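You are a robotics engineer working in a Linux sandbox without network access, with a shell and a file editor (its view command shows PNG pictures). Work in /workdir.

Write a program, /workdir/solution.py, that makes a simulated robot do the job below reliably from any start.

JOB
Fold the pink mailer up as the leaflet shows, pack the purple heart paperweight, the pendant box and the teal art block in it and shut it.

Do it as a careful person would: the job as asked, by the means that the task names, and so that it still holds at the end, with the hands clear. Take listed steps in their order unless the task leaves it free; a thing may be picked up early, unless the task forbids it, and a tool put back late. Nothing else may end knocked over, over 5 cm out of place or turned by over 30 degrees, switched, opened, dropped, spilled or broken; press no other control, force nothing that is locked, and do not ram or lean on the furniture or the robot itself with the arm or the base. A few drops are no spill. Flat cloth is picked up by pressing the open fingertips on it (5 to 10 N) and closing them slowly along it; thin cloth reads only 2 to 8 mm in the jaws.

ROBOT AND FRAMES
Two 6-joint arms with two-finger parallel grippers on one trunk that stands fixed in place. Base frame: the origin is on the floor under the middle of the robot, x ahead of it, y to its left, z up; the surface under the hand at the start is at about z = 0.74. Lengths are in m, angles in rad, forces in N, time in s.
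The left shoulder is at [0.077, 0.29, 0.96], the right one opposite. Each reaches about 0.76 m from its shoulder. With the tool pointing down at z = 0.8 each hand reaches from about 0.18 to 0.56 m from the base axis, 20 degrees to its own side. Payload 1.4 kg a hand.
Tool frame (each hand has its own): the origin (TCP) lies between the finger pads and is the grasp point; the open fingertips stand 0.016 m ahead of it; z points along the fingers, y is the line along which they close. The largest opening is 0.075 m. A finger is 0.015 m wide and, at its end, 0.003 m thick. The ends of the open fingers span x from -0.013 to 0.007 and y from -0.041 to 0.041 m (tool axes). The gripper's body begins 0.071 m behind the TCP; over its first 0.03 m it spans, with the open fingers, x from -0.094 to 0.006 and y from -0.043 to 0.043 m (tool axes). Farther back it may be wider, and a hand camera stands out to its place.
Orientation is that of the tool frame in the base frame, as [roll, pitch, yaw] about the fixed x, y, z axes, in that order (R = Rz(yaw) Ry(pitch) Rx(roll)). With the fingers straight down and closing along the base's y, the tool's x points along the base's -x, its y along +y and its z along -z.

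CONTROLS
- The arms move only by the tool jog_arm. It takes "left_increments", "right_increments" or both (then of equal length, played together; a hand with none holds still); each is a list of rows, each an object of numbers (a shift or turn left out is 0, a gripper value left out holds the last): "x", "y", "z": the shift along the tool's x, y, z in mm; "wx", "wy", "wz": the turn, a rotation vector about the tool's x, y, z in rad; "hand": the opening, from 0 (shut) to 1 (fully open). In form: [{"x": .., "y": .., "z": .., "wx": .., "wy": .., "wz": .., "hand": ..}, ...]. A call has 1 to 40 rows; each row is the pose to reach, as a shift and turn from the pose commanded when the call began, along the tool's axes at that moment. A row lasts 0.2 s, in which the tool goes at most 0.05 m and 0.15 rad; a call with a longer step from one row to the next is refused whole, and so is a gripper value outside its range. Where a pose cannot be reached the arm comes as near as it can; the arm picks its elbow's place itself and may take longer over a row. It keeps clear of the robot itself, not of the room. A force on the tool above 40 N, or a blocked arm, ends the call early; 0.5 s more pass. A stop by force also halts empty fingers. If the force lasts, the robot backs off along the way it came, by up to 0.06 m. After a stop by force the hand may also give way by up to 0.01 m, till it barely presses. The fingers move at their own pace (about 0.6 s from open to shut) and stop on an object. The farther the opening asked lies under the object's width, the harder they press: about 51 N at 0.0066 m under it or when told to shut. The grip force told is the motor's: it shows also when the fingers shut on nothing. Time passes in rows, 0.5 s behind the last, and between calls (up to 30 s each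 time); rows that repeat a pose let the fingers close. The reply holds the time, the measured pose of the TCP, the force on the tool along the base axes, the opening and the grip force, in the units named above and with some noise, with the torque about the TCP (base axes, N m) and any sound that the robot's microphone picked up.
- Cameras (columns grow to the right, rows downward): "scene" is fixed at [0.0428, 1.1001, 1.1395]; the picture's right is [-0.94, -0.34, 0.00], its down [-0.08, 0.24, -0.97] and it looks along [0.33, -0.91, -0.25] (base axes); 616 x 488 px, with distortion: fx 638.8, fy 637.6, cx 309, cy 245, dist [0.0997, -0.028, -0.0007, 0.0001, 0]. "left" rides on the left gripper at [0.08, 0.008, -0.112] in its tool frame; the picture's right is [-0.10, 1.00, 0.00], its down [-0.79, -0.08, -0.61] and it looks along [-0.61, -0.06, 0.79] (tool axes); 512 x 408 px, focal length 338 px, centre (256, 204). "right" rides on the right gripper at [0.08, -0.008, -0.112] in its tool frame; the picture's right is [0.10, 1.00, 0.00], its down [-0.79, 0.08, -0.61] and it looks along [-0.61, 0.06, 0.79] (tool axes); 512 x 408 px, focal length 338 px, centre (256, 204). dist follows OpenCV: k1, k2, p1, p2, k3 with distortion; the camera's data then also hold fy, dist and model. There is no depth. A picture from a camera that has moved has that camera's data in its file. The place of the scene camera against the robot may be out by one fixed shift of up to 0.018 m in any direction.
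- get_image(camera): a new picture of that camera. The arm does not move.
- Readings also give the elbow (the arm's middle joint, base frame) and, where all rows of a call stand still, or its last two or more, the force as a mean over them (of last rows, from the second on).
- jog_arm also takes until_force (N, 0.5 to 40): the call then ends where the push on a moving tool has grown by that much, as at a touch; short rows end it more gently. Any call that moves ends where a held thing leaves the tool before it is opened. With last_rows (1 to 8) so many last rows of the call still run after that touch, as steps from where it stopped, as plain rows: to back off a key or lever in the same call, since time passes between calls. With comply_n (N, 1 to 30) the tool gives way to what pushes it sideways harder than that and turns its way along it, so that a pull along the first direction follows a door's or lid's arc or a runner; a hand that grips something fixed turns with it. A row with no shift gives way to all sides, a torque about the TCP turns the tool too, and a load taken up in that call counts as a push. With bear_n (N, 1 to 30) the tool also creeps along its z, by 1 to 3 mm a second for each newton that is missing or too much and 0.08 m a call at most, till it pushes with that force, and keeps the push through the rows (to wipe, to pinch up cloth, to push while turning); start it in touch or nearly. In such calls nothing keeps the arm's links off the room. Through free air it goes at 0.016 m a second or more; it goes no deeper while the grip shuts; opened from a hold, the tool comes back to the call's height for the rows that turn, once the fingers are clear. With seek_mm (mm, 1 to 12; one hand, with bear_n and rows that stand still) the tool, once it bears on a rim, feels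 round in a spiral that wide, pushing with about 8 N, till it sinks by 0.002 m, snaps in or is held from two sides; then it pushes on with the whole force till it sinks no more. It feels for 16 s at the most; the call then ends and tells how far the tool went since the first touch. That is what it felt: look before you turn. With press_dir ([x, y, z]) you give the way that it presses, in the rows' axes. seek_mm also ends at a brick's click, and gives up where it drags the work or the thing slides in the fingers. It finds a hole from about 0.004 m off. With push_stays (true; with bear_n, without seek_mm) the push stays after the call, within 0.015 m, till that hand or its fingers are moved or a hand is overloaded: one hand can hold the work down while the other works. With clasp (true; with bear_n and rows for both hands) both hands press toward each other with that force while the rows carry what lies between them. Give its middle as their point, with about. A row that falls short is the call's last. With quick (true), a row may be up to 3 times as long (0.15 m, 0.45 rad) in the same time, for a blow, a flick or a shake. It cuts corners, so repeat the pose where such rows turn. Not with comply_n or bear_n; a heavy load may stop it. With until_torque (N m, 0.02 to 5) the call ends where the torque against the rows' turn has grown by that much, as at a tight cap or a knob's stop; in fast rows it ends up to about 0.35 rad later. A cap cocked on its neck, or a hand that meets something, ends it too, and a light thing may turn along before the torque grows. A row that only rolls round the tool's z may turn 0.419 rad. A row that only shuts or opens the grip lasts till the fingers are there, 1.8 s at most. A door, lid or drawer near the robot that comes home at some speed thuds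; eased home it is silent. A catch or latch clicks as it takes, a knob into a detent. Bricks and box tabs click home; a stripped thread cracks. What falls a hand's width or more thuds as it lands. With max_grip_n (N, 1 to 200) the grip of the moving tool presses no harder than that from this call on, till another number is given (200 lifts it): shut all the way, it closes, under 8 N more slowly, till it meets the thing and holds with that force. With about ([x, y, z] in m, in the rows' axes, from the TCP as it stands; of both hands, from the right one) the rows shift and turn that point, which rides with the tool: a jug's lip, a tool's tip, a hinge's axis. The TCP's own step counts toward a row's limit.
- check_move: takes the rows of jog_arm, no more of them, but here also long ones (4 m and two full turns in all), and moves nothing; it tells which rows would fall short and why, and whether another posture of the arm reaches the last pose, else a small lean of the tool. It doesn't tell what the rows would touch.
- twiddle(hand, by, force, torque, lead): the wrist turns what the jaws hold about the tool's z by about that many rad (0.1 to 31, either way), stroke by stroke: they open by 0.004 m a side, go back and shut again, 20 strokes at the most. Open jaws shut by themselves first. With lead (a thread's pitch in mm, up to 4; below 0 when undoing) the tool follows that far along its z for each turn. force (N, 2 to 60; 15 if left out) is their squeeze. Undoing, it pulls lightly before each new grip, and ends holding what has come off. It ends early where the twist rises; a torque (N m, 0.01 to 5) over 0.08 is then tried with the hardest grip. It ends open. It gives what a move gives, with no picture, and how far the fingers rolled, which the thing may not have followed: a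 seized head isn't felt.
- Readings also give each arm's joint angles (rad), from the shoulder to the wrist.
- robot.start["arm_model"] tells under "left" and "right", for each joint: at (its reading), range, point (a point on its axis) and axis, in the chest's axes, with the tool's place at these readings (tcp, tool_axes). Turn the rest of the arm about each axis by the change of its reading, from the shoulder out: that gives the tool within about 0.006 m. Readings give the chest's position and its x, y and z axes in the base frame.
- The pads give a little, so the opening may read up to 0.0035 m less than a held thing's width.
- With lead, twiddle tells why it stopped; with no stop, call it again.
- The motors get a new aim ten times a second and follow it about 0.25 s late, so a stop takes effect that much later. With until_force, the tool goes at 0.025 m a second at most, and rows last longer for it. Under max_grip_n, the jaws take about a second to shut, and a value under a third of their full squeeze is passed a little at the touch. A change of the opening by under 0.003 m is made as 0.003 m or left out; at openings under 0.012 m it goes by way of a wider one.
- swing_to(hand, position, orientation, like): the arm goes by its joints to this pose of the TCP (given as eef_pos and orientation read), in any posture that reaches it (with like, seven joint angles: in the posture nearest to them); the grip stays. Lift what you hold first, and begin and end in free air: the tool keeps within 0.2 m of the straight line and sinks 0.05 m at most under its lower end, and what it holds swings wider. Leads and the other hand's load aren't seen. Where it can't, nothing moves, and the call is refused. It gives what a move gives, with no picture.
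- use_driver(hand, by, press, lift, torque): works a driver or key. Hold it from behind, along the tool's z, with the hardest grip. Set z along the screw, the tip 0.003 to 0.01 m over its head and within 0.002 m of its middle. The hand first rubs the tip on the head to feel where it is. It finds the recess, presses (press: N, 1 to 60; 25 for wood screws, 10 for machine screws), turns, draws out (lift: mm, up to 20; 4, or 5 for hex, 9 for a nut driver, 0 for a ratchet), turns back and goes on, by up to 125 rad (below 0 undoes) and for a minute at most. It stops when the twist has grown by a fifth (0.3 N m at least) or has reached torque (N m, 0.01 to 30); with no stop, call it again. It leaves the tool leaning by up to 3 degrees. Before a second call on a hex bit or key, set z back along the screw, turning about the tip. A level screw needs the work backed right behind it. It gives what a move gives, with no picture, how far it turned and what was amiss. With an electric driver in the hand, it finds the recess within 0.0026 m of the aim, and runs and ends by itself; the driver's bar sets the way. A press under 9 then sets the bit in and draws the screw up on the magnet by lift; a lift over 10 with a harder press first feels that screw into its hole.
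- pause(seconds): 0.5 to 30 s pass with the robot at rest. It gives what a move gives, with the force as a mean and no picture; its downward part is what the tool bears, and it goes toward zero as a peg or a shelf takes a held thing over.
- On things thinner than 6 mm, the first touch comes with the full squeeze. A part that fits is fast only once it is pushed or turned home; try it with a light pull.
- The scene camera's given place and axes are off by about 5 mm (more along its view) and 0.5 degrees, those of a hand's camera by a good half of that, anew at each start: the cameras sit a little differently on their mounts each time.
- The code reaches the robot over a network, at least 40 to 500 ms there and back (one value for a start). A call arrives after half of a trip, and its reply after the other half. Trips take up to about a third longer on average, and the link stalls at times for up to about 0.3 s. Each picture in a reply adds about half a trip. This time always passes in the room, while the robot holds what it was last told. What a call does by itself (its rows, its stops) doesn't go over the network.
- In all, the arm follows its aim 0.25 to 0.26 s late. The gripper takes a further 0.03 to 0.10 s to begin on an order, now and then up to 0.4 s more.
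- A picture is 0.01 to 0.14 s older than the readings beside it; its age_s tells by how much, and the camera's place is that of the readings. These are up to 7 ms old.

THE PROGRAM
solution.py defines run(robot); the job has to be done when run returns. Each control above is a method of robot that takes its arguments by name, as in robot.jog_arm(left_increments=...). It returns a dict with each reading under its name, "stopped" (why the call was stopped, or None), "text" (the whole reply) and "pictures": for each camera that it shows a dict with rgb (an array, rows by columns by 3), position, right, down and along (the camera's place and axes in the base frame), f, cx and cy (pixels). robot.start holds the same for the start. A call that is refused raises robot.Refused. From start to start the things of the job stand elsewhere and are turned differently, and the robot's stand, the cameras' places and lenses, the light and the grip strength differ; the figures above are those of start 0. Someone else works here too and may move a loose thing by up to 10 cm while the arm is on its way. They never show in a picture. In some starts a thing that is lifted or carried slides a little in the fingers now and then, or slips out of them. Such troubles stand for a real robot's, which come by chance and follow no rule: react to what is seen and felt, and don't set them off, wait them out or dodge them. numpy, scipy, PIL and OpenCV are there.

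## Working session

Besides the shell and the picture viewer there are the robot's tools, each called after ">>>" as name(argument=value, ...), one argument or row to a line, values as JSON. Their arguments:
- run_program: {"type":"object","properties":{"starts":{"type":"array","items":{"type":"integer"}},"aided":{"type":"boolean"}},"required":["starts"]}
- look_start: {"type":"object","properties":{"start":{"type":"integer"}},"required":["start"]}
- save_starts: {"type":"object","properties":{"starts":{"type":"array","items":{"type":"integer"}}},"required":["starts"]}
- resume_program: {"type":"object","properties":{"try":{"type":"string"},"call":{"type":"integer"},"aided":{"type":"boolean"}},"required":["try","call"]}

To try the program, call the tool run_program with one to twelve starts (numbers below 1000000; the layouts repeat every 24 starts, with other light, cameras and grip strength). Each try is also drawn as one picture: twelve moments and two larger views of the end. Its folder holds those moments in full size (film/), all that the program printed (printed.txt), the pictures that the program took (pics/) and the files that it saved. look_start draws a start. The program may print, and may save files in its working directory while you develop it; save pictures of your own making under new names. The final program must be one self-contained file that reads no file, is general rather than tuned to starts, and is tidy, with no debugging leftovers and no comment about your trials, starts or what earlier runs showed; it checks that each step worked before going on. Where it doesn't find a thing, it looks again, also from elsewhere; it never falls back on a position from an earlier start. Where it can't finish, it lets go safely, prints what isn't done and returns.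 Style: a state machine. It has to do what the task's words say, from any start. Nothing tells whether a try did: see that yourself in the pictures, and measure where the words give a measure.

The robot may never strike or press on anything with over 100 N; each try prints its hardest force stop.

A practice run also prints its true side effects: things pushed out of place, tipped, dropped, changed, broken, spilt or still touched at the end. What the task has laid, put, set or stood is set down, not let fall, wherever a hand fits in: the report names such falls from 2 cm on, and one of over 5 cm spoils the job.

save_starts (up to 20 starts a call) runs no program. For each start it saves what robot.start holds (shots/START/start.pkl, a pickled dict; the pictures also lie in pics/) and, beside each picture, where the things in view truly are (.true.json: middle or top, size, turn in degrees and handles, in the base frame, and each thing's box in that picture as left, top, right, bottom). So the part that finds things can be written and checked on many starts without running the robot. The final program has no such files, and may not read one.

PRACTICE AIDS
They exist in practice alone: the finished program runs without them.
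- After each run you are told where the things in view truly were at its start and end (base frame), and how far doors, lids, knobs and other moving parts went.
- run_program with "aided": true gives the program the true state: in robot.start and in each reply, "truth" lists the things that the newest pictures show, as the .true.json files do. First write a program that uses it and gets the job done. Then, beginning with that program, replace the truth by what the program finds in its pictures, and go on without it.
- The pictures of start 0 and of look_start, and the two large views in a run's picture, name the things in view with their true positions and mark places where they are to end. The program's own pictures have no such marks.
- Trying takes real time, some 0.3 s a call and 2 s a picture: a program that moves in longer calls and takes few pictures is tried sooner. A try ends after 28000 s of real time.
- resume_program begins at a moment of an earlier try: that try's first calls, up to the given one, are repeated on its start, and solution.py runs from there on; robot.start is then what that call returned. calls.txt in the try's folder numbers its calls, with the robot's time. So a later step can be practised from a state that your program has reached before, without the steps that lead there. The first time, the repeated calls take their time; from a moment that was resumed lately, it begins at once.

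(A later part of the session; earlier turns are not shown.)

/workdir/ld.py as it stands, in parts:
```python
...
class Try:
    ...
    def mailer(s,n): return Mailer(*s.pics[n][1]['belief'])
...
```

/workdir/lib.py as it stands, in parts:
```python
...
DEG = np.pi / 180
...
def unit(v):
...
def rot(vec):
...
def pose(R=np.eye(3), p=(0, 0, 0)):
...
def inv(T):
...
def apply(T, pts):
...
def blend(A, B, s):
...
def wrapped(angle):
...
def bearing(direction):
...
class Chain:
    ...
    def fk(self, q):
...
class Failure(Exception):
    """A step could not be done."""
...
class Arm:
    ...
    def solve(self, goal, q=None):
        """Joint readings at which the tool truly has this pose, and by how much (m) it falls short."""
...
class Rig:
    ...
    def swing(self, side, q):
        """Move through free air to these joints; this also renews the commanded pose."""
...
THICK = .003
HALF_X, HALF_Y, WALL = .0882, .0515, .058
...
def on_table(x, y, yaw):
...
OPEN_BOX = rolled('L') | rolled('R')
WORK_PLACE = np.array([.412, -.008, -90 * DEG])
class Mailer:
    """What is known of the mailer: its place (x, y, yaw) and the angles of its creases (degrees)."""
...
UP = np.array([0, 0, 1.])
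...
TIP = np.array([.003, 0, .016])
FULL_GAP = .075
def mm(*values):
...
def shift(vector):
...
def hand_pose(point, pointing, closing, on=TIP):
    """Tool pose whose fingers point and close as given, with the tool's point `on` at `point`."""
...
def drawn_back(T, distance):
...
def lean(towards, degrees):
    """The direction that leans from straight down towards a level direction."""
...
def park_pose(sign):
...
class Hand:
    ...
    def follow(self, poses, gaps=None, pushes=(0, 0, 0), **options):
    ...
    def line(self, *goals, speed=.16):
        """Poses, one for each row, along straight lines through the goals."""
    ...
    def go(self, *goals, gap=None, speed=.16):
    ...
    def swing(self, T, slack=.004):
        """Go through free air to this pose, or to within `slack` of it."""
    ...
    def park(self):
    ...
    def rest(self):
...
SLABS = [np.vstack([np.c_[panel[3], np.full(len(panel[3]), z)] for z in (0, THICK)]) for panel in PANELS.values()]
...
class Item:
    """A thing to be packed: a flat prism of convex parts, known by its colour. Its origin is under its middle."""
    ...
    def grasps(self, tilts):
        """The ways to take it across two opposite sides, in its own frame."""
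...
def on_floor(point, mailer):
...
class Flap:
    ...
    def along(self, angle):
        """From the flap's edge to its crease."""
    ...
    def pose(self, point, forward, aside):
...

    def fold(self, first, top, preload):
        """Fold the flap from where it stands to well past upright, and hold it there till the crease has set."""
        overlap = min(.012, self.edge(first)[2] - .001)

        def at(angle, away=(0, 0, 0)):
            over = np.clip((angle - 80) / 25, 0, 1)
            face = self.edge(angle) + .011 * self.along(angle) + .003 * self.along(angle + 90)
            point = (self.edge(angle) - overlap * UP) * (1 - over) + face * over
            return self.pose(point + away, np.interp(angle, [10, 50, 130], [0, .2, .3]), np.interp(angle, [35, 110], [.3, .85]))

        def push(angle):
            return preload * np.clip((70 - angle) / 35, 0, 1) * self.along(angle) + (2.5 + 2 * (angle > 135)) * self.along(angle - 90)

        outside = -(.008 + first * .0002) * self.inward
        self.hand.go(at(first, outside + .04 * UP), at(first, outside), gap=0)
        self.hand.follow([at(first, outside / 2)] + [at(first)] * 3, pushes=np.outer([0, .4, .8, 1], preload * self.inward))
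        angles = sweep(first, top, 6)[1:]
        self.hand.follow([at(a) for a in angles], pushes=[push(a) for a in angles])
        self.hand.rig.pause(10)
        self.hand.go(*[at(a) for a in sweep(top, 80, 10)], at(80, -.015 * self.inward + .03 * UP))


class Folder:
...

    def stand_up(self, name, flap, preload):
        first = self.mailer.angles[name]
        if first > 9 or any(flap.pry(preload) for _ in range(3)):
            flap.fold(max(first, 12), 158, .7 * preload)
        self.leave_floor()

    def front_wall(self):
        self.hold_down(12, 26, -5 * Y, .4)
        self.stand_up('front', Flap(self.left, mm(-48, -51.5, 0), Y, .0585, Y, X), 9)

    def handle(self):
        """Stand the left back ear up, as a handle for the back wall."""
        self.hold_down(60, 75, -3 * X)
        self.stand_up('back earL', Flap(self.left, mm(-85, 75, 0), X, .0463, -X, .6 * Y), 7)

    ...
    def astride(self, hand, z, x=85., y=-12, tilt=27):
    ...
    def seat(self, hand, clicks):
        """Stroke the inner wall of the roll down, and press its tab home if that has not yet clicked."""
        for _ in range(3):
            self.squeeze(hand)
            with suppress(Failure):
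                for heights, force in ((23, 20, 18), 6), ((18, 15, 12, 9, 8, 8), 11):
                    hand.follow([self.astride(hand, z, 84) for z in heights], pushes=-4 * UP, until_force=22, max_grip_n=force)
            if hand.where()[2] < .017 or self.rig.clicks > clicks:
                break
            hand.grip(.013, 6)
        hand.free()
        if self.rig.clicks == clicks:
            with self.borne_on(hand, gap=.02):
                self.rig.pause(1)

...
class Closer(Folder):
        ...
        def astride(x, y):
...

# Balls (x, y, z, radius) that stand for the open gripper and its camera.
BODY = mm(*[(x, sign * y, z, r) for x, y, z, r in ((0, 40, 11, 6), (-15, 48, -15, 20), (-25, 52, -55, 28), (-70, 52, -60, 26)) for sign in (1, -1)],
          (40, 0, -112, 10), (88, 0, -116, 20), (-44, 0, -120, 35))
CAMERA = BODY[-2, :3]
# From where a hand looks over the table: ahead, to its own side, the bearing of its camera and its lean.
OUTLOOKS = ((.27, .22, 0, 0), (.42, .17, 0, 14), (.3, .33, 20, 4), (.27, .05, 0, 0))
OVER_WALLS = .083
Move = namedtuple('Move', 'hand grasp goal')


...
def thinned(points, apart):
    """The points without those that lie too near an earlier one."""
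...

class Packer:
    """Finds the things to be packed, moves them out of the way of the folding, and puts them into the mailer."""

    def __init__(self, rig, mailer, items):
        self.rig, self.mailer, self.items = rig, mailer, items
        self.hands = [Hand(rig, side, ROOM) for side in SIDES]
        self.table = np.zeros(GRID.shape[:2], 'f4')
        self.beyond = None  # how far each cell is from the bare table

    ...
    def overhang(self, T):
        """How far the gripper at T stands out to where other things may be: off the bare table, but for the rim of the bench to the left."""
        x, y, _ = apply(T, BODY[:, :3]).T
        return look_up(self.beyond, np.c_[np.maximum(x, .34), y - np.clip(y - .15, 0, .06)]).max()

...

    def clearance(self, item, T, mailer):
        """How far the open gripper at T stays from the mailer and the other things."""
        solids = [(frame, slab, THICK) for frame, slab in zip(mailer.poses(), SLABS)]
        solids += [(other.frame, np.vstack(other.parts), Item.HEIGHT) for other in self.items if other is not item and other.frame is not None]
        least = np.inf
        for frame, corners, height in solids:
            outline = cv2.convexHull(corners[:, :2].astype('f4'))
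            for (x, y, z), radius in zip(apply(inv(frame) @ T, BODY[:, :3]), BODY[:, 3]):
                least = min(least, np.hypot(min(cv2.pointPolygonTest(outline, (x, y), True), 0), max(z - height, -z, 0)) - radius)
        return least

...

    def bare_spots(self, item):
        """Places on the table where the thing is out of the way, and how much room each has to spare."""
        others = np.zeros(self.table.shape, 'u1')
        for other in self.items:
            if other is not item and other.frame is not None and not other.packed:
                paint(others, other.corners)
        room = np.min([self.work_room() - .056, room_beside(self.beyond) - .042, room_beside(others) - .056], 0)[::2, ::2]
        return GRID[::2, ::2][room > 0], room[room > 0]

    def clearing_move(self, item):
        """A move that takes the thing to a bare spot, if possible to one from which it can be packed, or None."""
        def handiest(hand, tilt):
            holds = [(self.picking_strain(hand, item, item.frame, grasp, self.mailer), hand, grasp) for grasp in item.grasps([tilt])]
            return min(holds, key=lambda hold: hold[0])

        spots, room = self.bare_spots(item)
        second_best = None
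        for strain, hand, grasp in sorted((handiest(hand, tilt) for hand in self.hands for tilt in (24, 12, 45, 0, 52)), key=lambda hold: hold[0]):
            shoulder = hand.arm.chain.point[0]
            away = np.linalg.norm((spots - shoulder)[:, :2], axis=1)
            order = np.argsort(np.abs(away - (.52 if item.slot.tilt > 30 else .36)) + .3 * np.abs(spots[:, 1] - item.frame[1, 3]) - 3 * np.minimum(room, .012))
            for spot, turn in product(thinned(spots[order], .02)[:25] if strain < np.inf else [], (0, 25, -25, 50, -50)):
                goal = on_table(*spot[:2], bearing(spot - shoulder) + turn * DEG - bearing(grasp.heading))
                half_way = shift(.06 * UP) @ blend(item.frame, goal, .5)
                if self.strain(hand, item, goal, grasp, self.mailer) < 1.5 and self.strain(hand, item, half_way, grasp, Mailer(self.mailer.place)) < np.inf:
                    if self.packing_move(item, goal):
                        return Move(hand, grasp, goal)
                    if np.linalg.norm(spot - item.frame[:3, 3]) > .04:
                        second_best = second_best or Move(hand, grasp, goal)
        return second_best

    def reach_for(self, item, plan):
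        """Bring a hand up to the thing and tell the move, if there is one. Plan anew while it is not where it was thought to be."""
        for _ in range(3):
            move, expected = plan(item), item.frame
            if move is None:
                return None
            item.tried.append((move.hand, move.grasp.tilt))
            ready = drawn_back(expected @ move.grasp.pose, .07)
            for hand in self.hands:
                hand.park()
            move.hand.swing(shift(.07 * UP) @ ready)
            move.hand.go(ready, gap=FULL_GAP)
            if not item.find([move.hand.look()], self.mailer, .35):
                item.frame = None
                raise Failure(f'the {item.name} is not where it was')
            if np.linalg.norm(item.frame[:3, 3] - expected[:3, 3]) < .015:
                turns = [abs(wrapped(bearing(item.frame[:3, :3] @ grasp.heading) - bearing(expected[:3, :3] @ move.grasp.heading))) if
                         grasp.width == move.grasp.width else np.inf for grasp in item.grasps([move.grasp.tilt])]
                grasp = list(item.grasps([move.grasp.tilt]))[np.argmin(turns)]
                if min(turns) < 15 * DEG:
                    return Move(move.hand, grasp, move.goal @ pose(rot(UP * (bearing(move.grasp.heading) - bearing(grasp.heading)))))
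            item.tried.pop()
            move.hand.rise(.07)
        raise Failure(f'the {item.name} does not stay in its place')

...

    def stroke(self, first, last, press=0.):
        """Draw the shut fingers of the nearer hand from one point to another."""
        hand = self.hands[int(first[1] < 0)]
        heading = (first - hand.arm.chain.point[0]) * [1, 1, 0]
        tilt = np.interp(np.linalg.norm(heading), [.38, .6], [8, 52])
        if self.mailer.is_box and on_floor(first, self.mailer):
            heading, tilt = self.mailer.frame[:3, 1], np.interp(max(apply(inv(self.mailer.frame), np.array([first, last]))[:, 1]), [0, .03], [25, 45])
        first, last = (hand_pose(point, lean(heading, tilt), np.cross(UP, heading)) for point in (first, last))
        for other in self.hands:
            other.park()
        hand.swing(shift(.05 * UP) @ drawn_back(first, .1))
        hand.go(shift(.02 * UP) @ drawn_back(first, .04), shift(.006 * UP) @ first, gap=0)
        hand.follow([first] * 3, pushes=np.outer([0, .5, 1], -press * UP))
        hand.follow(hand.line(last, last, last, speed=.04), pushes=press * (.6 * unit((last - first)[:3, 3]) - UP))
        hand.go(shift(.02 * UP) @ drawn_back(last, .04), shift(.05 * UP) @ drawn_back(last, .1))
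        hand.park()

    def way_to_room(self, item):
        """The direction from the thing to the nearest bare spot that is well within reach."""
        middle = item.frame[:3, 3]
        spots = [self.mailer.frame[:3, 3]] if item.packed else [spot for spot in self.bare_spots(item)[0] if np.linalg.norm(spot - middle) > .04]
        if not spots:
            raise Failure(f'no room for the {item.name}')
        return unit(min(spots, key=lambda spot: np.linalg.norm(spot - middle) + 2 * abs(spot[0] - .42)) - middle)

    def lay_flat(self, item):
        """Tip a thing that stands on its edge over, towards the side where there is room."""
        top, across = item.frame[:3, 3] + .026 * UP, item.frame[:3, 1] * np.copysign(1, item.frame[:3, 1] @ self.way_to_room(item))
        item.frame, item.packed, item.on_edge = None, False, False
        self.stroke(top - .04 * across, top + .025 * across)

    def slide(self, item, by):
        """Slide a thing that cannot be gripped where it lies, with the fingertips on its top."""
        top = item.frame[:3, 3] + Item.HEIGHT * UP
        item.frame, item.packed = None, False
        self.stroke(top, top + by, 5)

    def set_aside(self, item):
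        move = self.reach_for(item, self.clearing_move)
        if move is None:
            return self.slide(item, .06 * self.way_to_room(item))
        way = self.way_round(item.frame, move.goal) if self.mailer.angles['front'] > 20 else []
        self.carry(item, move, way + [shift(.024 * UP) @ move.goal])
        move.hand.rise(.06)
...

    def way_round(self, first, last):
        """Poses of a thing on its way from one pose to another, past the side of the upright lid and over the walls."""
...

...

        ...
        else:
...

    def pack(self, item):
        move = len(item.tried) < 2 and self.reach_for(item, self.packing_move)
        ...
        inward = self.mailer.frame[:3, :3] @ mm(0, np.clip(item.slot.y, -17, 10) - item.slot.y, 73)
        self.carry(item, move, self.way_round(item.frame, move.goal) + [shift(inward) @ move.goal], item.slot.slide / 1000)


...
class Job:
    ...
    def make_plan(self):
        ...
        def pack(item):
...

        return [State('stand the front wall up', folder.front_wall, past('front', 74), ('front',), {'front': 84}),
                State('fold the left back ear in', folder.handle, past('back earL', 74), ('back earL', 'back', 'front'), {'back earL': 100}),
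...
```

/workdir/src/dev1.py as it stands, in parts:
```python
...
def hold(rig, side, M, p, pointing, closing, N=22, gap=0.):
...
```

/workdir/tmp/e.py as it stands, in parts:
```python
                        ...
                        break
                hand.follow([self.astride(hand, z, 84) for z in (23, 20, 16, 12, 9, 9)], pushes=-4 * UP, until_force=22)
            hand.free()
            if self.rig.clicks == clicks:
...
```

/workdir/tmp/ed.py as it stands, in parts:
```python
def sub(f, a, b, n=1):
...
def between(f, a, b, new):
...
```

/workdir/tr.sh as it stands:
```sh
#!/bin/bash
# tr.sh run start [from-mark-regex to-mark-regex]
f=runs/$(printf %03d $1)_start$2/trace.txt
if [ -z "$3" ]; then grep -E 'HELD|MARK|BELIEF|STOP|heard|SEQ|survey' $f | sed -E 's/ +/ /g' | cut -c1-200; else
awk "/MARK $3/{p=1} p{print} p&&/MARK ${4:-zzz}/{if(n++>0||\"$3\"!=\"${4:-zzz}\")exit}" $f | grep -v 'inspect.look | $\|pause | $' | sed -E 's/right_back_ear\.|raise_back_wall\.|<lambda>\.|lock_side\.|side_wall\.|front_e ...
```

```bash
cd /workdir; cat > tmp/e1.py <<'E'
from tmp.ed import *
sub('fold','''                for heights, force in ((23, 20, 18), 6), ((18, 15, 12, 9, 8, 8), 11):
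                    hand.follow([self.astride(hand, z, 84) for z in heights], pushes=-4 * UP, until_force=22, max_grip_n=force)
''','''                hand.follow([self.astride(hand, z, 84) for z in (23, 20, 16, 12, 9, 9)], pushes=-4 * UP, until_force=22)
''')
sub('fold','def stand_up(self, name, flap, preload):','def stand_up(self, name, flap, preload, top):')
sub('fold','flap.fold(max(first, 12), 158, .7 * preload)','flap.fold(max(first, 12), top, .7 * preload)')
sub('fold','.0585, Y, X), 9)','.0585, Y, X), 9, 167)')
sub('fold','.6 * Y), 7)','.6 * Y), 7, 158)')
sub('job',"{'front': 84}","{'front': 87}")
E
./py tmp/e1.py; ./py mk.py lib; ./py tmp/au.py front1 1 60; STOP='pack_' ./py mk.py j1 087_start220 front1;  W=170 ./tr.sh 87 220 front1 left_back_ear1 | grep fold
```

```text
front1 {'ok': 60}
resume 087_start220 152
 171 212 front_wall.fold | |l [ -48 -121 2] d[ 0 -1 1] g0.0/44 F3
 172 213 front_wall.fold | |l [ -49 -108 3] d[-1 3 2] g0.0/44 F5
 173 219 front_wall.fold | feR=-3 F=136 feL=-3 |l [-44 -38 16] d[ 4 -28 -5] g0.0/44 F14
 175 232 front_wall.fold | feR=-1 F=81 feL=-1 |l [-46 -77 75] d[ 2 1 -1] g0.0/44 F1
```

```bash
cd /workdir; cat > tmp/e1.py <<'E'
from tmp.ed import *
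sub('fold','def stand_up(self, name, flap, preload, top):','def stand_up(self, name, flap, preload, top, force):')
sub('fold','flap.fold(max(first, 12), top, .7 * preload)','flap.fold(max(first, 12), top, .7 * preload, force)')
sub('fold','def fold(self, first, top, preload):','def fold(self, first, top, preload, force):')
sub('fold','(2.5 + 2 * (angle > 135)) * self.along(angle - 90)','np.interp(angle, [50, 95, 135, 140], [2.5, force, force, force + 2]) * self.along(angle - 90)')
sub('fold','.0585, Y, X), 9, 167)','.0585, Y, X), 9, 148, 5.5)')
sub('fold','.6 * Y), 7, 158)','.6 * Y), 7, 158, 2.5)')
E
./py tmp/e1.py; ./py mk.py lib; STOP='left_back_ear' ./py mk.py j1 087_start220 front1
```

```text
resume 087_start220 152
```

>>> resume_program(
  try="087_start220",
  call=152,
  aided=true,
)

```text
start 220: the program ran to its end; ended at 239 s after 28 calls; force stops 0; side effects: none; picture: runs/089_start220/film.png
truly, at the start (base frame, m): pink mailer middle [0.383, -0.062, 0.741], turned -97.0 degrees; purple heart paperweight middle [0.485, 0.204, 0.748], turned 97.0 degrees; pink mailer inside top [0.387, -0.062, 0.743], turned -97.0 degrees; pendant box middle [0.628, 0.203, 0.748], turned -27.0 degrees; teal art block middle [0.348, -0.322, 0.748], turned -87.0 degrees; pink mailer right wall top middle [0.364, -0.21, 0.741], turned to -0.0 degrees (shut 90.0, open 0.0); pink mailer right outer wall middle [0.368, -0.178, 0.741], turned to -0.0 degrees (shut 90.0, open 0.0); pink mailer right inner wall middle [0.36, -0.241, 0.741], turned to -0.0 degrees (shut 90.0, open 0.0); pink mailer right front ear middle [0.291, -0.158, 0.741], turned to -0.0 degrees (shut 90.0, open 0.0); gold paste cup middle [0.31, 0.49, 0.768], turned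 -40.0 degrees; pink mailer right back ear middle [0.448, -0.178, 0.741], turned to 0.0 degrees (shut 90.0, open 0.0); small riser cup middle [0.31, 0.575, 0.76], turned -90.0 degrees; pink mailer front wall middle [0.303, -0.051, 0.741], turned to 0.0 degrees (shut 90.0, open 0.0); small riser cup middle [0.393, 0.49, 0.76], turned -20.0 degrees; pink mailer back wall middle [0.463, -0.072, 0.741], turned to -0.0 degrees (shut 90.0, open 0.0); silver paste cup middle [0.393, 0.575, 0.768], turned 10.0 degrees
truly, at the end (base frame, m): pink mailer middle [0.405, -0.02, 0.742], turned -93.0 degrees; purple heart paperweight middle [0.283, 0.18, 0.748], turned 81.0 degrees; pink mailer inside top [0.409, -0.02, 0.743], turned -93.0 degrees; pendant box middle [0.628, 0.203, 0.748], turned -27.0 degrees; teal art block middle [0.401, -0.37, 0.748], turned -12.0 degrees; pink mailer right front ear middle [0.341, -0.124, 0.769], turned to -13.1 degrees (shut 90.0, open 0.0); pink mailer left front ear middle [0.352, 0.089, 0.769], turned to -13.1 degrees (shut 90.0, open 0.0); pink mailer right wall top middle [0.397, -0.17, 0.742], turned to -0.0 degrees (shut 90.0, open 0.0); pink mailer right inner wall middle [0.396, -0.201, 0.742], turned to -0.0 degrees (shut 90.0, open 0.0); pink mailer right outer wall middle [0.399, -0.137, 0.742], turned to 0.1 degrees (shut 90.0, open 0.0); pink mailer left inner wall middle [0.414, 0.161, 0.742], turned to -0.0 degrees (shut 90.0, open 0.0); pink mailer left wall top middle [0.412, 0.13, 0.742], turned to 0.7 degrees (shut 90.0, open 0.0); pink mailer left outer wall middle [0.41, 0.097, 0.742], turned to 0.1 degrees (shut 90.0, open 0.0); pink mailer front wall middle [0.352, -0.017, 0.77], turned to 87.3 degrees (shut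 90.0, open 0.0); pink mailer right back ear middle [0.478, -0.131, 0.742], turned to 0.1 degrees (shut 90.0, open 0.0); pink mailer left back ear middle [0.489, 0.083, 0.742], turned to 0.3 degrees (shut 90.0, open 0.0)
truly, parts that move: pink mailer right wall top turns from 90 (shut) to 0 (open) degrees: -0 at the start, -0 to -0 on the way, -0 at the end; pink mailer right outer wall turns from 90 (shut) to 0 (open) degrees: -0 at the start, -0 to 0.3 on the way, 0.1 at the end; pink mailer right inner wall turns from 90 (shut) to 0 (open) degrees: -0 at the start, -0 to -0 on the way, -0 at the end; pink mailer right front ear turns from 90 (shut) to 0 (open) degrees: -0 at the start, -27.9 to -0 on the way, -13.1 at the end; pink mailer right back ear turns from 90 (shut) to 0 (open) degrees: 0 at the start, -0.1 to 0.1 on the way, 0.1 at the end; pink mailer front wall turns from 90 (shut) to 0 (open) degrees: 0 at the start, 0 to 146.9 on the way, 87.3 at the end; pink mailer back wall turns from 90 (shut) to 0 (open) degrees: -0 at the start, -0 to 0.3 on the way, 0.1 at the end; pink mailer right lid wing turns from 90 (shut) to 0 (open) degrees: 0 at the start, 0 to 0.1 on the way, 0.1 at the end
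```

```bash
cd /workdir; W=170 ./tr.sh 89 220 front1 | grep 'fold\|BELIEF'; for f in runs/08[3457]_start*; do grep 'front_wall.stand_up.fold |' $f/trace.txt | sed -n 3p | sed -E 's/.*fold \|//; s/fe[LR]=[-0-9]+//g; s/g0.*F/F/; s/ +/ /g' | tr '\n' ';'; done
```

```text
 171 211 front_wall.fold | |l [ -48 -121 2] d[ 0 -1 1] g0.0/44 F6
 172 212 front_wall.fold | |l [ -49 -108 2] d[-1 2 1] g0.0/44 F5
 173 218 front_wall.fold | feR=-17 F=144 feL=-17 |l [-50 -15 29] d[-2 -1 1] g0.0/44 F22
 174 228 front_wall.fold.pause | feR=-28 F=147 feL=-28
 175 231 front_wall.fold | feR=-13 F=87 feL=-13 |l [-47 -77 77] d[1 1 1] g0.0/44 F1
 # BELIEF [412. -17. -92.] tip=0 [[278, 184, 130], [635, 206, 63], [409, -370, -102]] cpu 2
 F=139 |l [-41 -34 20] d[ 7 -24 -1] F14; F=138 |l [-43 -34 19] d[ 4 -23 -1] F17; F=139 |l [-40 -35 20] d[ 8 -25 0] F16; F=140 |l [-40 -31 20] d[ 8 -21 0] F18; F=139 |l [-41 -33 20] d[ 7 -23 -1] F17; F=138 M=417,-8,-91,t0 |l [-41 -35 19] d[ 7 -25 -1] F13; F=140 |l [-40 -32 21] d[ 8 -22 1] F17; F=139 |l [-39 -34 20] d[ 9 -24 -1] F15; F=137 |l [-43 -37 17] d[ 5 -27 -3] F14; F=138 |l [-43 -32 19] d[ 5 -22 -1] F14; F=139 M=422,0,-87,t0 |l [-40 -36 19] d[ 8 -26 -1] F16; F=140 |l [-42 -35 19] d[ 6 -25 -1] F19; F=138 |l [-43 -35 20] d[ 5 -25 0] F14; F=139 |l [-40 -35 19] d[ 8 -25 -1] F16; F=138 M=414,0,-90,t0 |l [-43 -33 19] d[ 5 -23 -1] F14; F=137 M=412,-11,-92,t0 |l [-43 -36 18] d[ 5 -26 -3] F13; F=140 M=403,-4,-87,t0 |l [-40 -31 22] d[ 8 -21 2] F15; F=139 M=420,-3,-93,t0 |l [-41 -34 20] d[ 7 -24 0] F16; F=138 M=411,-1,-95,t0 |l [-41 -35 19] d[ 6 -25 -1] F15; F=139 M=409,5,-93,t0 |l [-42 -30 22] d[ 6 -20 1] F14; F=138 |l [-42 -35 18] d[ 6 -25 -2] F16; F=139 M=425,-6,-88,t0 |l [-41 -35 20] d[ 7 -25 0] F16; F=138 M=422,-3,-88,t0 |l [-41 -36 18] d[ 7 -26 -3] F15; F=137 M=411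,-10,-93,t0 |l [-43 -36 18] d[ 4 -26 -2] F12; F=139 M=416,-4,-89,t0 |l [-42 -34 20] d[ 6 -24 0] F15; F=138 |l [-41 -36 19] d[ 7 -26 -2] F15; F=139 |l [-41 -33 20] d[ 7 -23 0] F16; F=136 |l [-44 -38 16] d[ 4 -28 -5] F14; F=137 M=405,-6,-92,t0 |l [-41 -33 19] d[ 7 -23 -2] F15; F=137 M=411,-14,-93,t0 |l [-44 -34 17] d[ 4 -24 -3] F13; F=139 |l [-40 -33 21] d[ 7 -23 0] F15; F=138 |l [-40 -35 19] d[ 7 -25 -1] F16;
```

```bash
cd /workdir; cat > tmp/e1.py <<'E'
from tmp.ed import *
sub('fold','9, 148, 5.5)','9, 145, 5.5)')
sub('job',"{'front': 87}","{'front': 86}")
between('pack','# Balls (x, y, z, radius)','# From where a hand looks','''CAMERA = mm(88, 0, -116)
''')
sub('pack','''Move = namedtuple('Move', 'hand grasp goal')
''','''Move = namedtuple('Move', 'hand grasp goal strain', defaults=(0,))


def gripper_balls(T, gap):
    """The middles and radii of balls that stand for the gripper at T, with its camera and wrist."""
    pairs = (0, 2.5 + gap * 500, 11, 6), (-15, 10.5 + gap * 500, -15, 20), (-25, 52, -55, 28), (-70, 52, -60, 26)
    balls = mm(*[(x, sign * y, z, r) for x, y, z, r in pairs for sign in (1, -1)], (40, 0, -112, 10), (*CAMERA * 1000, 22), (-44, 0, -120, 35), (-44, 0, -175, 38))
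    return apply(T, balls[:, :3]), balls[:, 3]
''')
sub('pack','x, y, _ = apply(T, BODY[:, :3]).T','x, y, _ = gripper_balls(T, FULL_GAP)[0].T')
between('pack','    def clearance(self','    def bare_spots','''    def clearance(self, item, poses, mailer, gap=FULL_GAP):
        """How far the gripper at these poses stays from the mailer and the other things."""
        solids = [(frame, slab, THICK) for frame, slab in zip(mailer.poses(), SLABS)]
        solids += [(other.frame, np.vstack(other.parts), Item.HEIGHT) for other in self.items if other is not item and other.frame is not None]
        middles, radii = map(np.concatenate, zip(*[gripper_balls(T, gap) for T in poses]))
        least = np.inf
        for frame, corners, height in solids:
            outline = cv2.convexHull(corners[:, :2].astype('f4'))
            for (x, y, z), radius in zip(apply(inv(frame), middles), radii):
                least = min(least, np.hypot(min(cv2.pointPolygonTest(outline, (x, y), True), 0), max(z - height, -z, 0)) - radius)
        return least

    def strain(self, hand, item, T, mailer, gap=FULL_GAP):
        """How awkward this pose is for the hand that deals with the thing: 0 at best, infinite if it cannot be taken."""
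        shoulder = hand.arm.chain.point[0]
        if abs(wrapped(bearing(np.cross(T[:3, 1], UP)) - bearing(T[:3, 3] - shoulder))) > 85 * DEG or np.linalg.norm(apply(T, CAMERA) - shoulder) > .6:
            return np.inf
        if self.overhang(T) > .005 or mailer.angles['front'] > 20 and hand.sign * T[1, 3] > .08:  # the arm would reach across the lid
            return np.inf
        q, short = hand.arm.solve(T, hand.arm.chain.at)
        ahead = min(apply(hand.arm.chain.fk(q), np.array([CAMERA, TIP]))[:, 0] - [.184, .232])  # of the robot's own body
        margin = np.abs(q[:, None] - hand.arm.chain.range).min() / DEG
        clearance = self.clearance(item, [T], mailer, gap)
        if short > .001 or margin < 6 or clearance < -.005 or ahead < 0:
            return np.inf
        return max(0, 1 - margin / 30) + max(0, 1 - clearance / .015) + max(0, 1.5 - ahead / .02) + abs(np.arccos(-T[2, 2]) / DEG - 24) / 40

    def visit_strain(self, hand, item, T, mailer, gap=FULL_GAP, onward=()):
        """The same, with the way that the hand takes from its parking place to the pose, and onward."""
        strain = self.strain(hand, item, T, mailer, gap)
        if strain == np.inf or hand.arm.solve(hovering(T), hand.arm.chain.at)[1] > .003:
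            return np.inf
        way = [drawn_back(T, .035), drawn_back(T, .07)] + [blend(hovering(T), park_pose(hand.sign), share) for share in (0, .15, .3, .5)]
        clearance = self.clearance(item, way + list(onward), mailer, gap)
        return strain + max(0, 1 - clearance / .025) if clearance > -.002 else np.inf

    def picking_strain(self, hand, item, frame, grasp, mailer, onward=()):
        return self.visit_strain(hand, item, frame @ grasp.pose, mailer, FULL_GAP, onward) + item.tried.count((hand, grasp.tilt))

    def packing_move(self, item, frame=None):
        """The best move that takes the thing from where it lies, or from this pose, to its slot in the mailer; or None."""
        frame = item.frame if frame is None else frame
        slot, moves, hand = item.slot, [], self.hands[int(frame[1, 3] < 0)]
        box = self.mailer if self.mailer.is_box else Mailer(WORK_PLACE, OPEN_BOX)
        for grasp in item.grasps([slot.tilt]):
            if grasp.width == item.size.max():
                off_centre = apply(grasp.pose, TIP) @ grasp.heading
                goal = box.frame @ pose(rot(UP * (90 * DEG - bearing(grasp.heading))), mm(slot.x, slot.y, 3) - off_centre / 2 * Y)
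                way = way_round(box, frame, goal)[:-1]
                onward = [blend(A, B, share) @ grasp.pose for A, B in zip(way, way[1:]) for share in (0, .25, .5, .75)]
                moves.append(Move(hand, grasp, goal, self.picking_strain(hand, item, frame, grasp, box, onward)))
        move = min(moves, key=lambda move: move.strain)
        return move if move.strain < np.inf else None

''')
between('pack','        second_best = None','    def reach_for','''        second_best = []
        for strain, hand, grasp in sorted((handiest(hand, tilt) for hand in self.hands for tilt in (24, 12, 45, 0, 52)), key=lambda hold: hold[0]):
            shoulder = hand.arm.chain.point[0]
            away = np.linalg.norm((spots - shoulder)[:, :2], axis=1)
            order = np.argsort(np.abs(away - (.52 if item.slot.tilt > 30 else .36)) + .3 * np.abs(spots[:, 1] - item.frame[1, 3]) - 3 * np.minimum(room, .012))
            for spot, turn in product(thinned(spots[order], .02)[:25] if strain < np.inf else [], (0, 25, -25, 50, -50)):
                goal = on_table(*spot[:2], bearing(spot - shoulder) + turn * DEG - bearing(grasp.heading))
                half_way = shift(.06 * UP) @ blend(item.frame, goal, .5) @ grasp.pose
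                if self.visit_strain(hand, item, goal @ grasp.pose, self.mailer) < 1.8 and self.strain(hand, item, half_way, Mailer(self.mailer.place)) < np.inf:
                    later = self.packing_move(item, goal)
                    if later and later.strain < 1.4:
                        return Move(hand, grasp, goal)
                    if later or np.linalg.norm(spot - item.frame[:3, 3]) > .04:
                        second_best.append(Move(hand, grasp, goal, strain + (later.strain if later else 9)))
        return min(second_best, key=lambda move: move.strain, default=None)

''')
sub('pack','''            ready = drawn_back(expected @ move.grasp.pose, .07)
''','')
sub('pack','''            move.hand.swing(shift(.07 * UP) @ ready)
            move.hand.go(ready, gap=FULL_GAP)''','''            move.hand.swing(hovering(expected @ move.grasp.pose))
            move.hand.go(drawn_back(expected @ move.grasp.pose, .07), gap=FULL_GAP)''')
between('pack','    def stroke(self','    def way_to_room','''    def stroke(self, item, start, end, press=0.):
        """Draw the shut fingers of the nearer hand from one point to another, turned so that the hand keeps clear of the rest."""
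        def poses(heading, tilt):
            return [hand_pose(point, lean(heading, tilt), np.cross(UP, heading)) for point in (start, end)]

        hand = self.hands[int(start[1] < 0)]
        if self.mailer.is_box and on_floor(start, self.mailer):
            first, last = poses(self.mailer.frame[:3, 1], np.interp(max(apply(inv(self.mailer.frame), np.array([start, end]))[:, 1]), [0, .03], [25, 45]))
        else:
            ways = [poses(rot(turn * DEG * UP) @ X, tilt) for turn in range(-90, 91, 15) for tilt in (8, 22, 35, 44, 52)]
            strains = [sum(self.visit_strain(hand, item, T, self.mailer, 0.) for T in way) for way in ways]
            if min(strains) == np.inf:
                raise Failure(f'no hand can get at the {item.name}')
            first, last = ways[np.argmin(strains)]
        item.frame, item.packed, item.on_edge = None, False, False
        for other in self.hands:
            other.park()
        hand.swing(hovering(first))
        hand.go(shift(.02 * UP) @ drawn_back(first, .04), shift(.006 * UP) @ first, gap=0)
        hand.follow([first] * 3, pushes=np.outer([0, .5, 1], -press * UP))
        hand.follow(hand.line(last, last, last, speed=.04), pushes=press * (.6 * unit(end - start) - UP))
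        hand.go(shift(.02 * UP) @ drawn_back(last, .04), hovering(last))
        hand.park()

''')
sub('pack','''        item.frame, item.packed, item.on_edge = None, False, False
        self.stroke(top - .04 * across''','''        self.stroke(item, top - .04 * across''')
sub('pack','''        item.frame, item.packed = None, False
        self.stroke(top, top + by, 5)''','''        self.stroke(item, top, top + by, 5)''')
between('pack','    def way_round(self','    def pack(self','')
sub('pack','self.way_round(item.frame, move.goal) if','way_round(self.mailer, item.frame, move.goal) if')
sub('pack','self.way_round(item.frame, move.goal) +','way_round(self.mailer, item.frame, move.goal) +')
sub('pack','''class Packer:''','''def hovering(T):
    return shift(.07 * UP) @ drawn_back(T, .07)


def way_round(mailer, first, last):
    """Poses of a thing on its way from one pose to another, past the side of the mailer's upright lid and over its walls."""
    def outside(T):
        x, y, _ = T[:3, 3]
        wide = np.copysign(max(abs(x), .225), x)
        return [(x, y, .03), (wide, y, .04), (wide, min(y, -.035), OVER_WALLS)] if y > .03 or abs(x) > .2 else [(x, y, OVER_WALLS)]

    first, last = (inv(mailer.frame) @ T for T in (first, last))
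    if first[0, 3] * last[0, 3] > 0 and min(abs(first[0, 3]), abs(last[0, 3])) > .11:
        points = outside(first)[:2] + outside(last)[:2][::-1]
    else:
        points = outside(first) + ([(last[0, 3], -.035, OVER_WALLS)] if abs(last[0, 3]) < HALF_X else outside(last)[::-1])
    return [mailer.frame @ pose(blend(first, last, min(k / 2, 1))[:3, :3], point) for k, point in enumerate(points)]


class Packer:''')
E
./py tmp/e1.py; ./py mk.py lib; cat tmp/ed.py; sed -i 's/s+=. ok.+over(pm,it,it.frame); break/s+=" ok"+over(pm,it,it.frame)+f"\/{pm.strain:.1f}"; break/' tmp/p8.py; ./py tmp/p8.py 083 084 085 087 | sed 's/_start/:/'
```

```text
def sub(f, a, b, n=1):
    p=f'/workdir/s/{f}.py' if '/' not in f else '/workdir/'+f; s=open(p).read(); assert s.count(a)>=1, (f,a); assert n==0 or s.count(a)==n, (f,a,s.count(a)); open(p,'w').write(s.replace(a,b))
def between(f, a, b, new):
    p=f'/workdir/s/{f}.py'; s=open(p).read(); i=s.index(a); j=s.index(b,i) if b else len(s); open(p,'w').write(s[:i]+new+s[j:])
083:10 | purp t24>0.50,0.30 ok0/0.0 | pend t24>0.58,0.25 ok53/0.5 | teal ok0/0.1 1s
083:11 | purp t24>0.51,0.29 ok0/0.0 | pend t24>0.60,0.25 ok0/0.5 | teal t24>0.41,-0.37 ok0/0.1 1s
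083:12 | purp t24>0.52,0.24 ok0/0.0 | pend t24>0.60,0.19 ok37/0.6 | teal t24>0.41,-0.37 ok0/0.1 1s
083:13 | purp t24>0.52,0.24 ok0/0.0 | pend t52>0.60,0.19 ok0/0.7 | teal ok0/0.1 0s
083:15 | purp ok0/0.2 | pend t24>0.58,0.29 ok0/0.8 | teal ok0/0.1 0s
083:16 | purp ok0/0.1 | pend t45>0.57,0.19 ok0/1.0 | teal ok0/0.1 0s
083:17 | purp t24>0.60,0.24 ok0/0.0 | pend t24>0.53,0.20 ok58/1.2 | teal t24>0.41,-0.37 ok0/0.1 1s
083:18 | purp t24>0.51,0.29 ok0/0.0 | pend ok0/1.6 | teal t24>0.41,-0.37 ok0/0.1 0s
084:100 | purp t24>0.52,0.24 ok0/0.0 | pend ok0/1.3 | teal t24>0.41,-0.37 ok0/0.1 1s
084:101 | purp ok0/1.6 | pend t24>0.57,0.20 ok3/0.5 | teal t24>0.41,-0.37 ok0/0.1 1s
084:102 | purp ok28/0.0 | pend t24>0.57,0.19 ok0/0.5 | teal t24>0.41,-0.37 ok0/0.1 1s
084:19 | purp ok0/0.0 | pend t24>0.59,0.19 ok47/0.5 | teal ok0/0.1 0s
084:20 | purp t45>0.61,0.21 ok0/0.1 | pend t24>0.52,0.24 ok62/0.5 | teal ok0/0.1 0s
084:21 | purp t24>0.52,0.24 ok0/0.0 | pend t24>0.60,0.19 ok47/0.8 | teal ok0/0.1 1s
084:22 | purp ok0/0.0 | pend t24>0.58,0.26 ok57/0.5 | teal t24>0.41,-0.37 ok0/0.1 1s
084:23 | purp t24>0.53,0.20 ok0/0.4 | pend t24>0.61,0.21 ok0/1.1 | teal ok0/0.1 1s
085:120 | purp t24>0.51,0.29 ok0/0.0 | pend ok0/0.9 | teal ok0/0.1 0s
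085:121 | purp t24>0.51,0.26 ok0/0.0 | pend t24>0.60,0.23 ok29/0.5 | teal t24>0.41,-0.37 ok0/0.1 1s
085:122 | purp t24>0.51,0.29 ok0/0.0 | pend t24>0.57,0.19 ok0/0.7 | teal t24>0.41,-0.37 ok0/0.1 1s
085:123 | purp t45>0.41,-0.37 ok0/0.0 | pend t24>0.58,0.29 ok0/0.5 | teal t24>0.38,-0.46 ok0/0.1 1s
085:127 | purp t12>0.29,0.23 ok0/0.7 | pend ok0/0.5 | teal ok0/0.1 0s
085:128 | purp t24>0.52,0.24 ok0/0.0 | pend t45>0.60,0.19 ok47/0.6 | teal ok0/0.1 1s
085:129 | purp t24>0.51,0.25 ok0/0.0 | pend ok0/0.9 | teal t24>0.41,-0.37 ok0/0.1 1s
085:23 | purp t24>0.53,0.20 ok0/0.4 | pend t24>0.61,0.21 ok0/1.1 | teal ok0/0.1 1s
087:127 | purp t12>0.29,0.23 ok0/0.7 | pend ok0/0.5 | teal ok0/0.1 0s
087:203 | purp t24>0.51,0.29 ok0/0.0 | pend t24>0.60,0.26 ok0/0.5 | teal t24>0.41,-0.37 ok0/0.1 1s
087:214 | purp ok0/0.0 | pend t24>0.58,0.26 ok57/0.5 | teal t24>0.41,-0.37 ok0/0.1 0s
087:220 | purp t24>0.52,0.24 ok0/0.0 | pend ok0/1.4 | teal t24>0.41,-0.37 ok0/0.1 1s
087:229 | purp t24>0.52,0.24 ok0/0.0 | pend t52>0.60,0.19 ok0/0.7 | teal ok0/0.1 0s
087:23 | purp t24>0.54,0.20 ok0/0.2 | pend t24>0.62,0.21 ok0/1.3 | teal ok0/0.1 1s
087:232 | purp ok0/0.0 | pend t45>0.57,0.19 ok0/1.0 | teal t24>0.41,-0.39 ok0/0.1 1s
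087:233 | purp t24>0.60,0.24 ok0/0.0 | pend t24>0.53,0.20 ok58/1.2 | teal t24>0.41,-0.37 ok0/0.1 1s
```

```bash
cd /workdir && wc -l s/*.py && ls runs | tail -12 && cat mk.py
```

```text
  170 s/arm.py
   88 s/calib.py
  120 s/card.py
  294 s/fold.py
  151 s/hand.py
  146 s/items.py
  148 s/job.py
  112 s/kin.py
   88 s/lid.py
  355 s/pack.py
   36 s/rest.py
  127 s/track.py
  149 s/vision.py
 1984 total
085_start23
086_start127
087_start127
087_start203
087_start214
087_start220
087_start229
087_start23
087_start232
087_start233
088_start220
089_start220
#!/usr/bin/env python3
# mk.py exp [run mark]   |  mk.py final
import sys, glob, pickle, base64, os
ORDER=['kin','arm','card','hand','vision','calib','track','items','rest','fold','lid','pack','job']
s=''.join(open(f'/workdir/s/{p}.py').read() for p in ORDER if os.path.exists(f'/workdir/s/{p}.py'))
open('/workdir/lib.py','w').write(s)
if sys.argv[1]=='lib': sys.exit()
if sys.argv[1]!='final':
    s+=open('/workdir/d/dev0.py').read()
    if len(sys.argv)>2:
        r=sys.argv[2]; d=sorted(glob.glob(f'/workdir/runs/{int(r):03d}_*' if r.isdigit() else f'/workdir/runs/{r}*'))[0]; m=pickle.load(open(d+'/marks.pkl','rb'))[sys.argv[3]]
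        s+=f"\nRESUME = {base64.b64encode(pickle.dumps(m))!r}\n"; print('resume',os.path.basename(d),m['n'])
    else: s+="\nRESUME = None\n"
    s+=open(f'/workdir/d/{sys.argv[1]}.py').read().replace('@STOP@',os.environ.get('STOP','')).replace('@FAULT@',os.environ.get('FAULT','')).replace('FILM = False','FILM = '+os.environ.get('FILM','False'))
compile(s,'solution.py','exec'); open('/workdir/solution.py','w').write(s)
```

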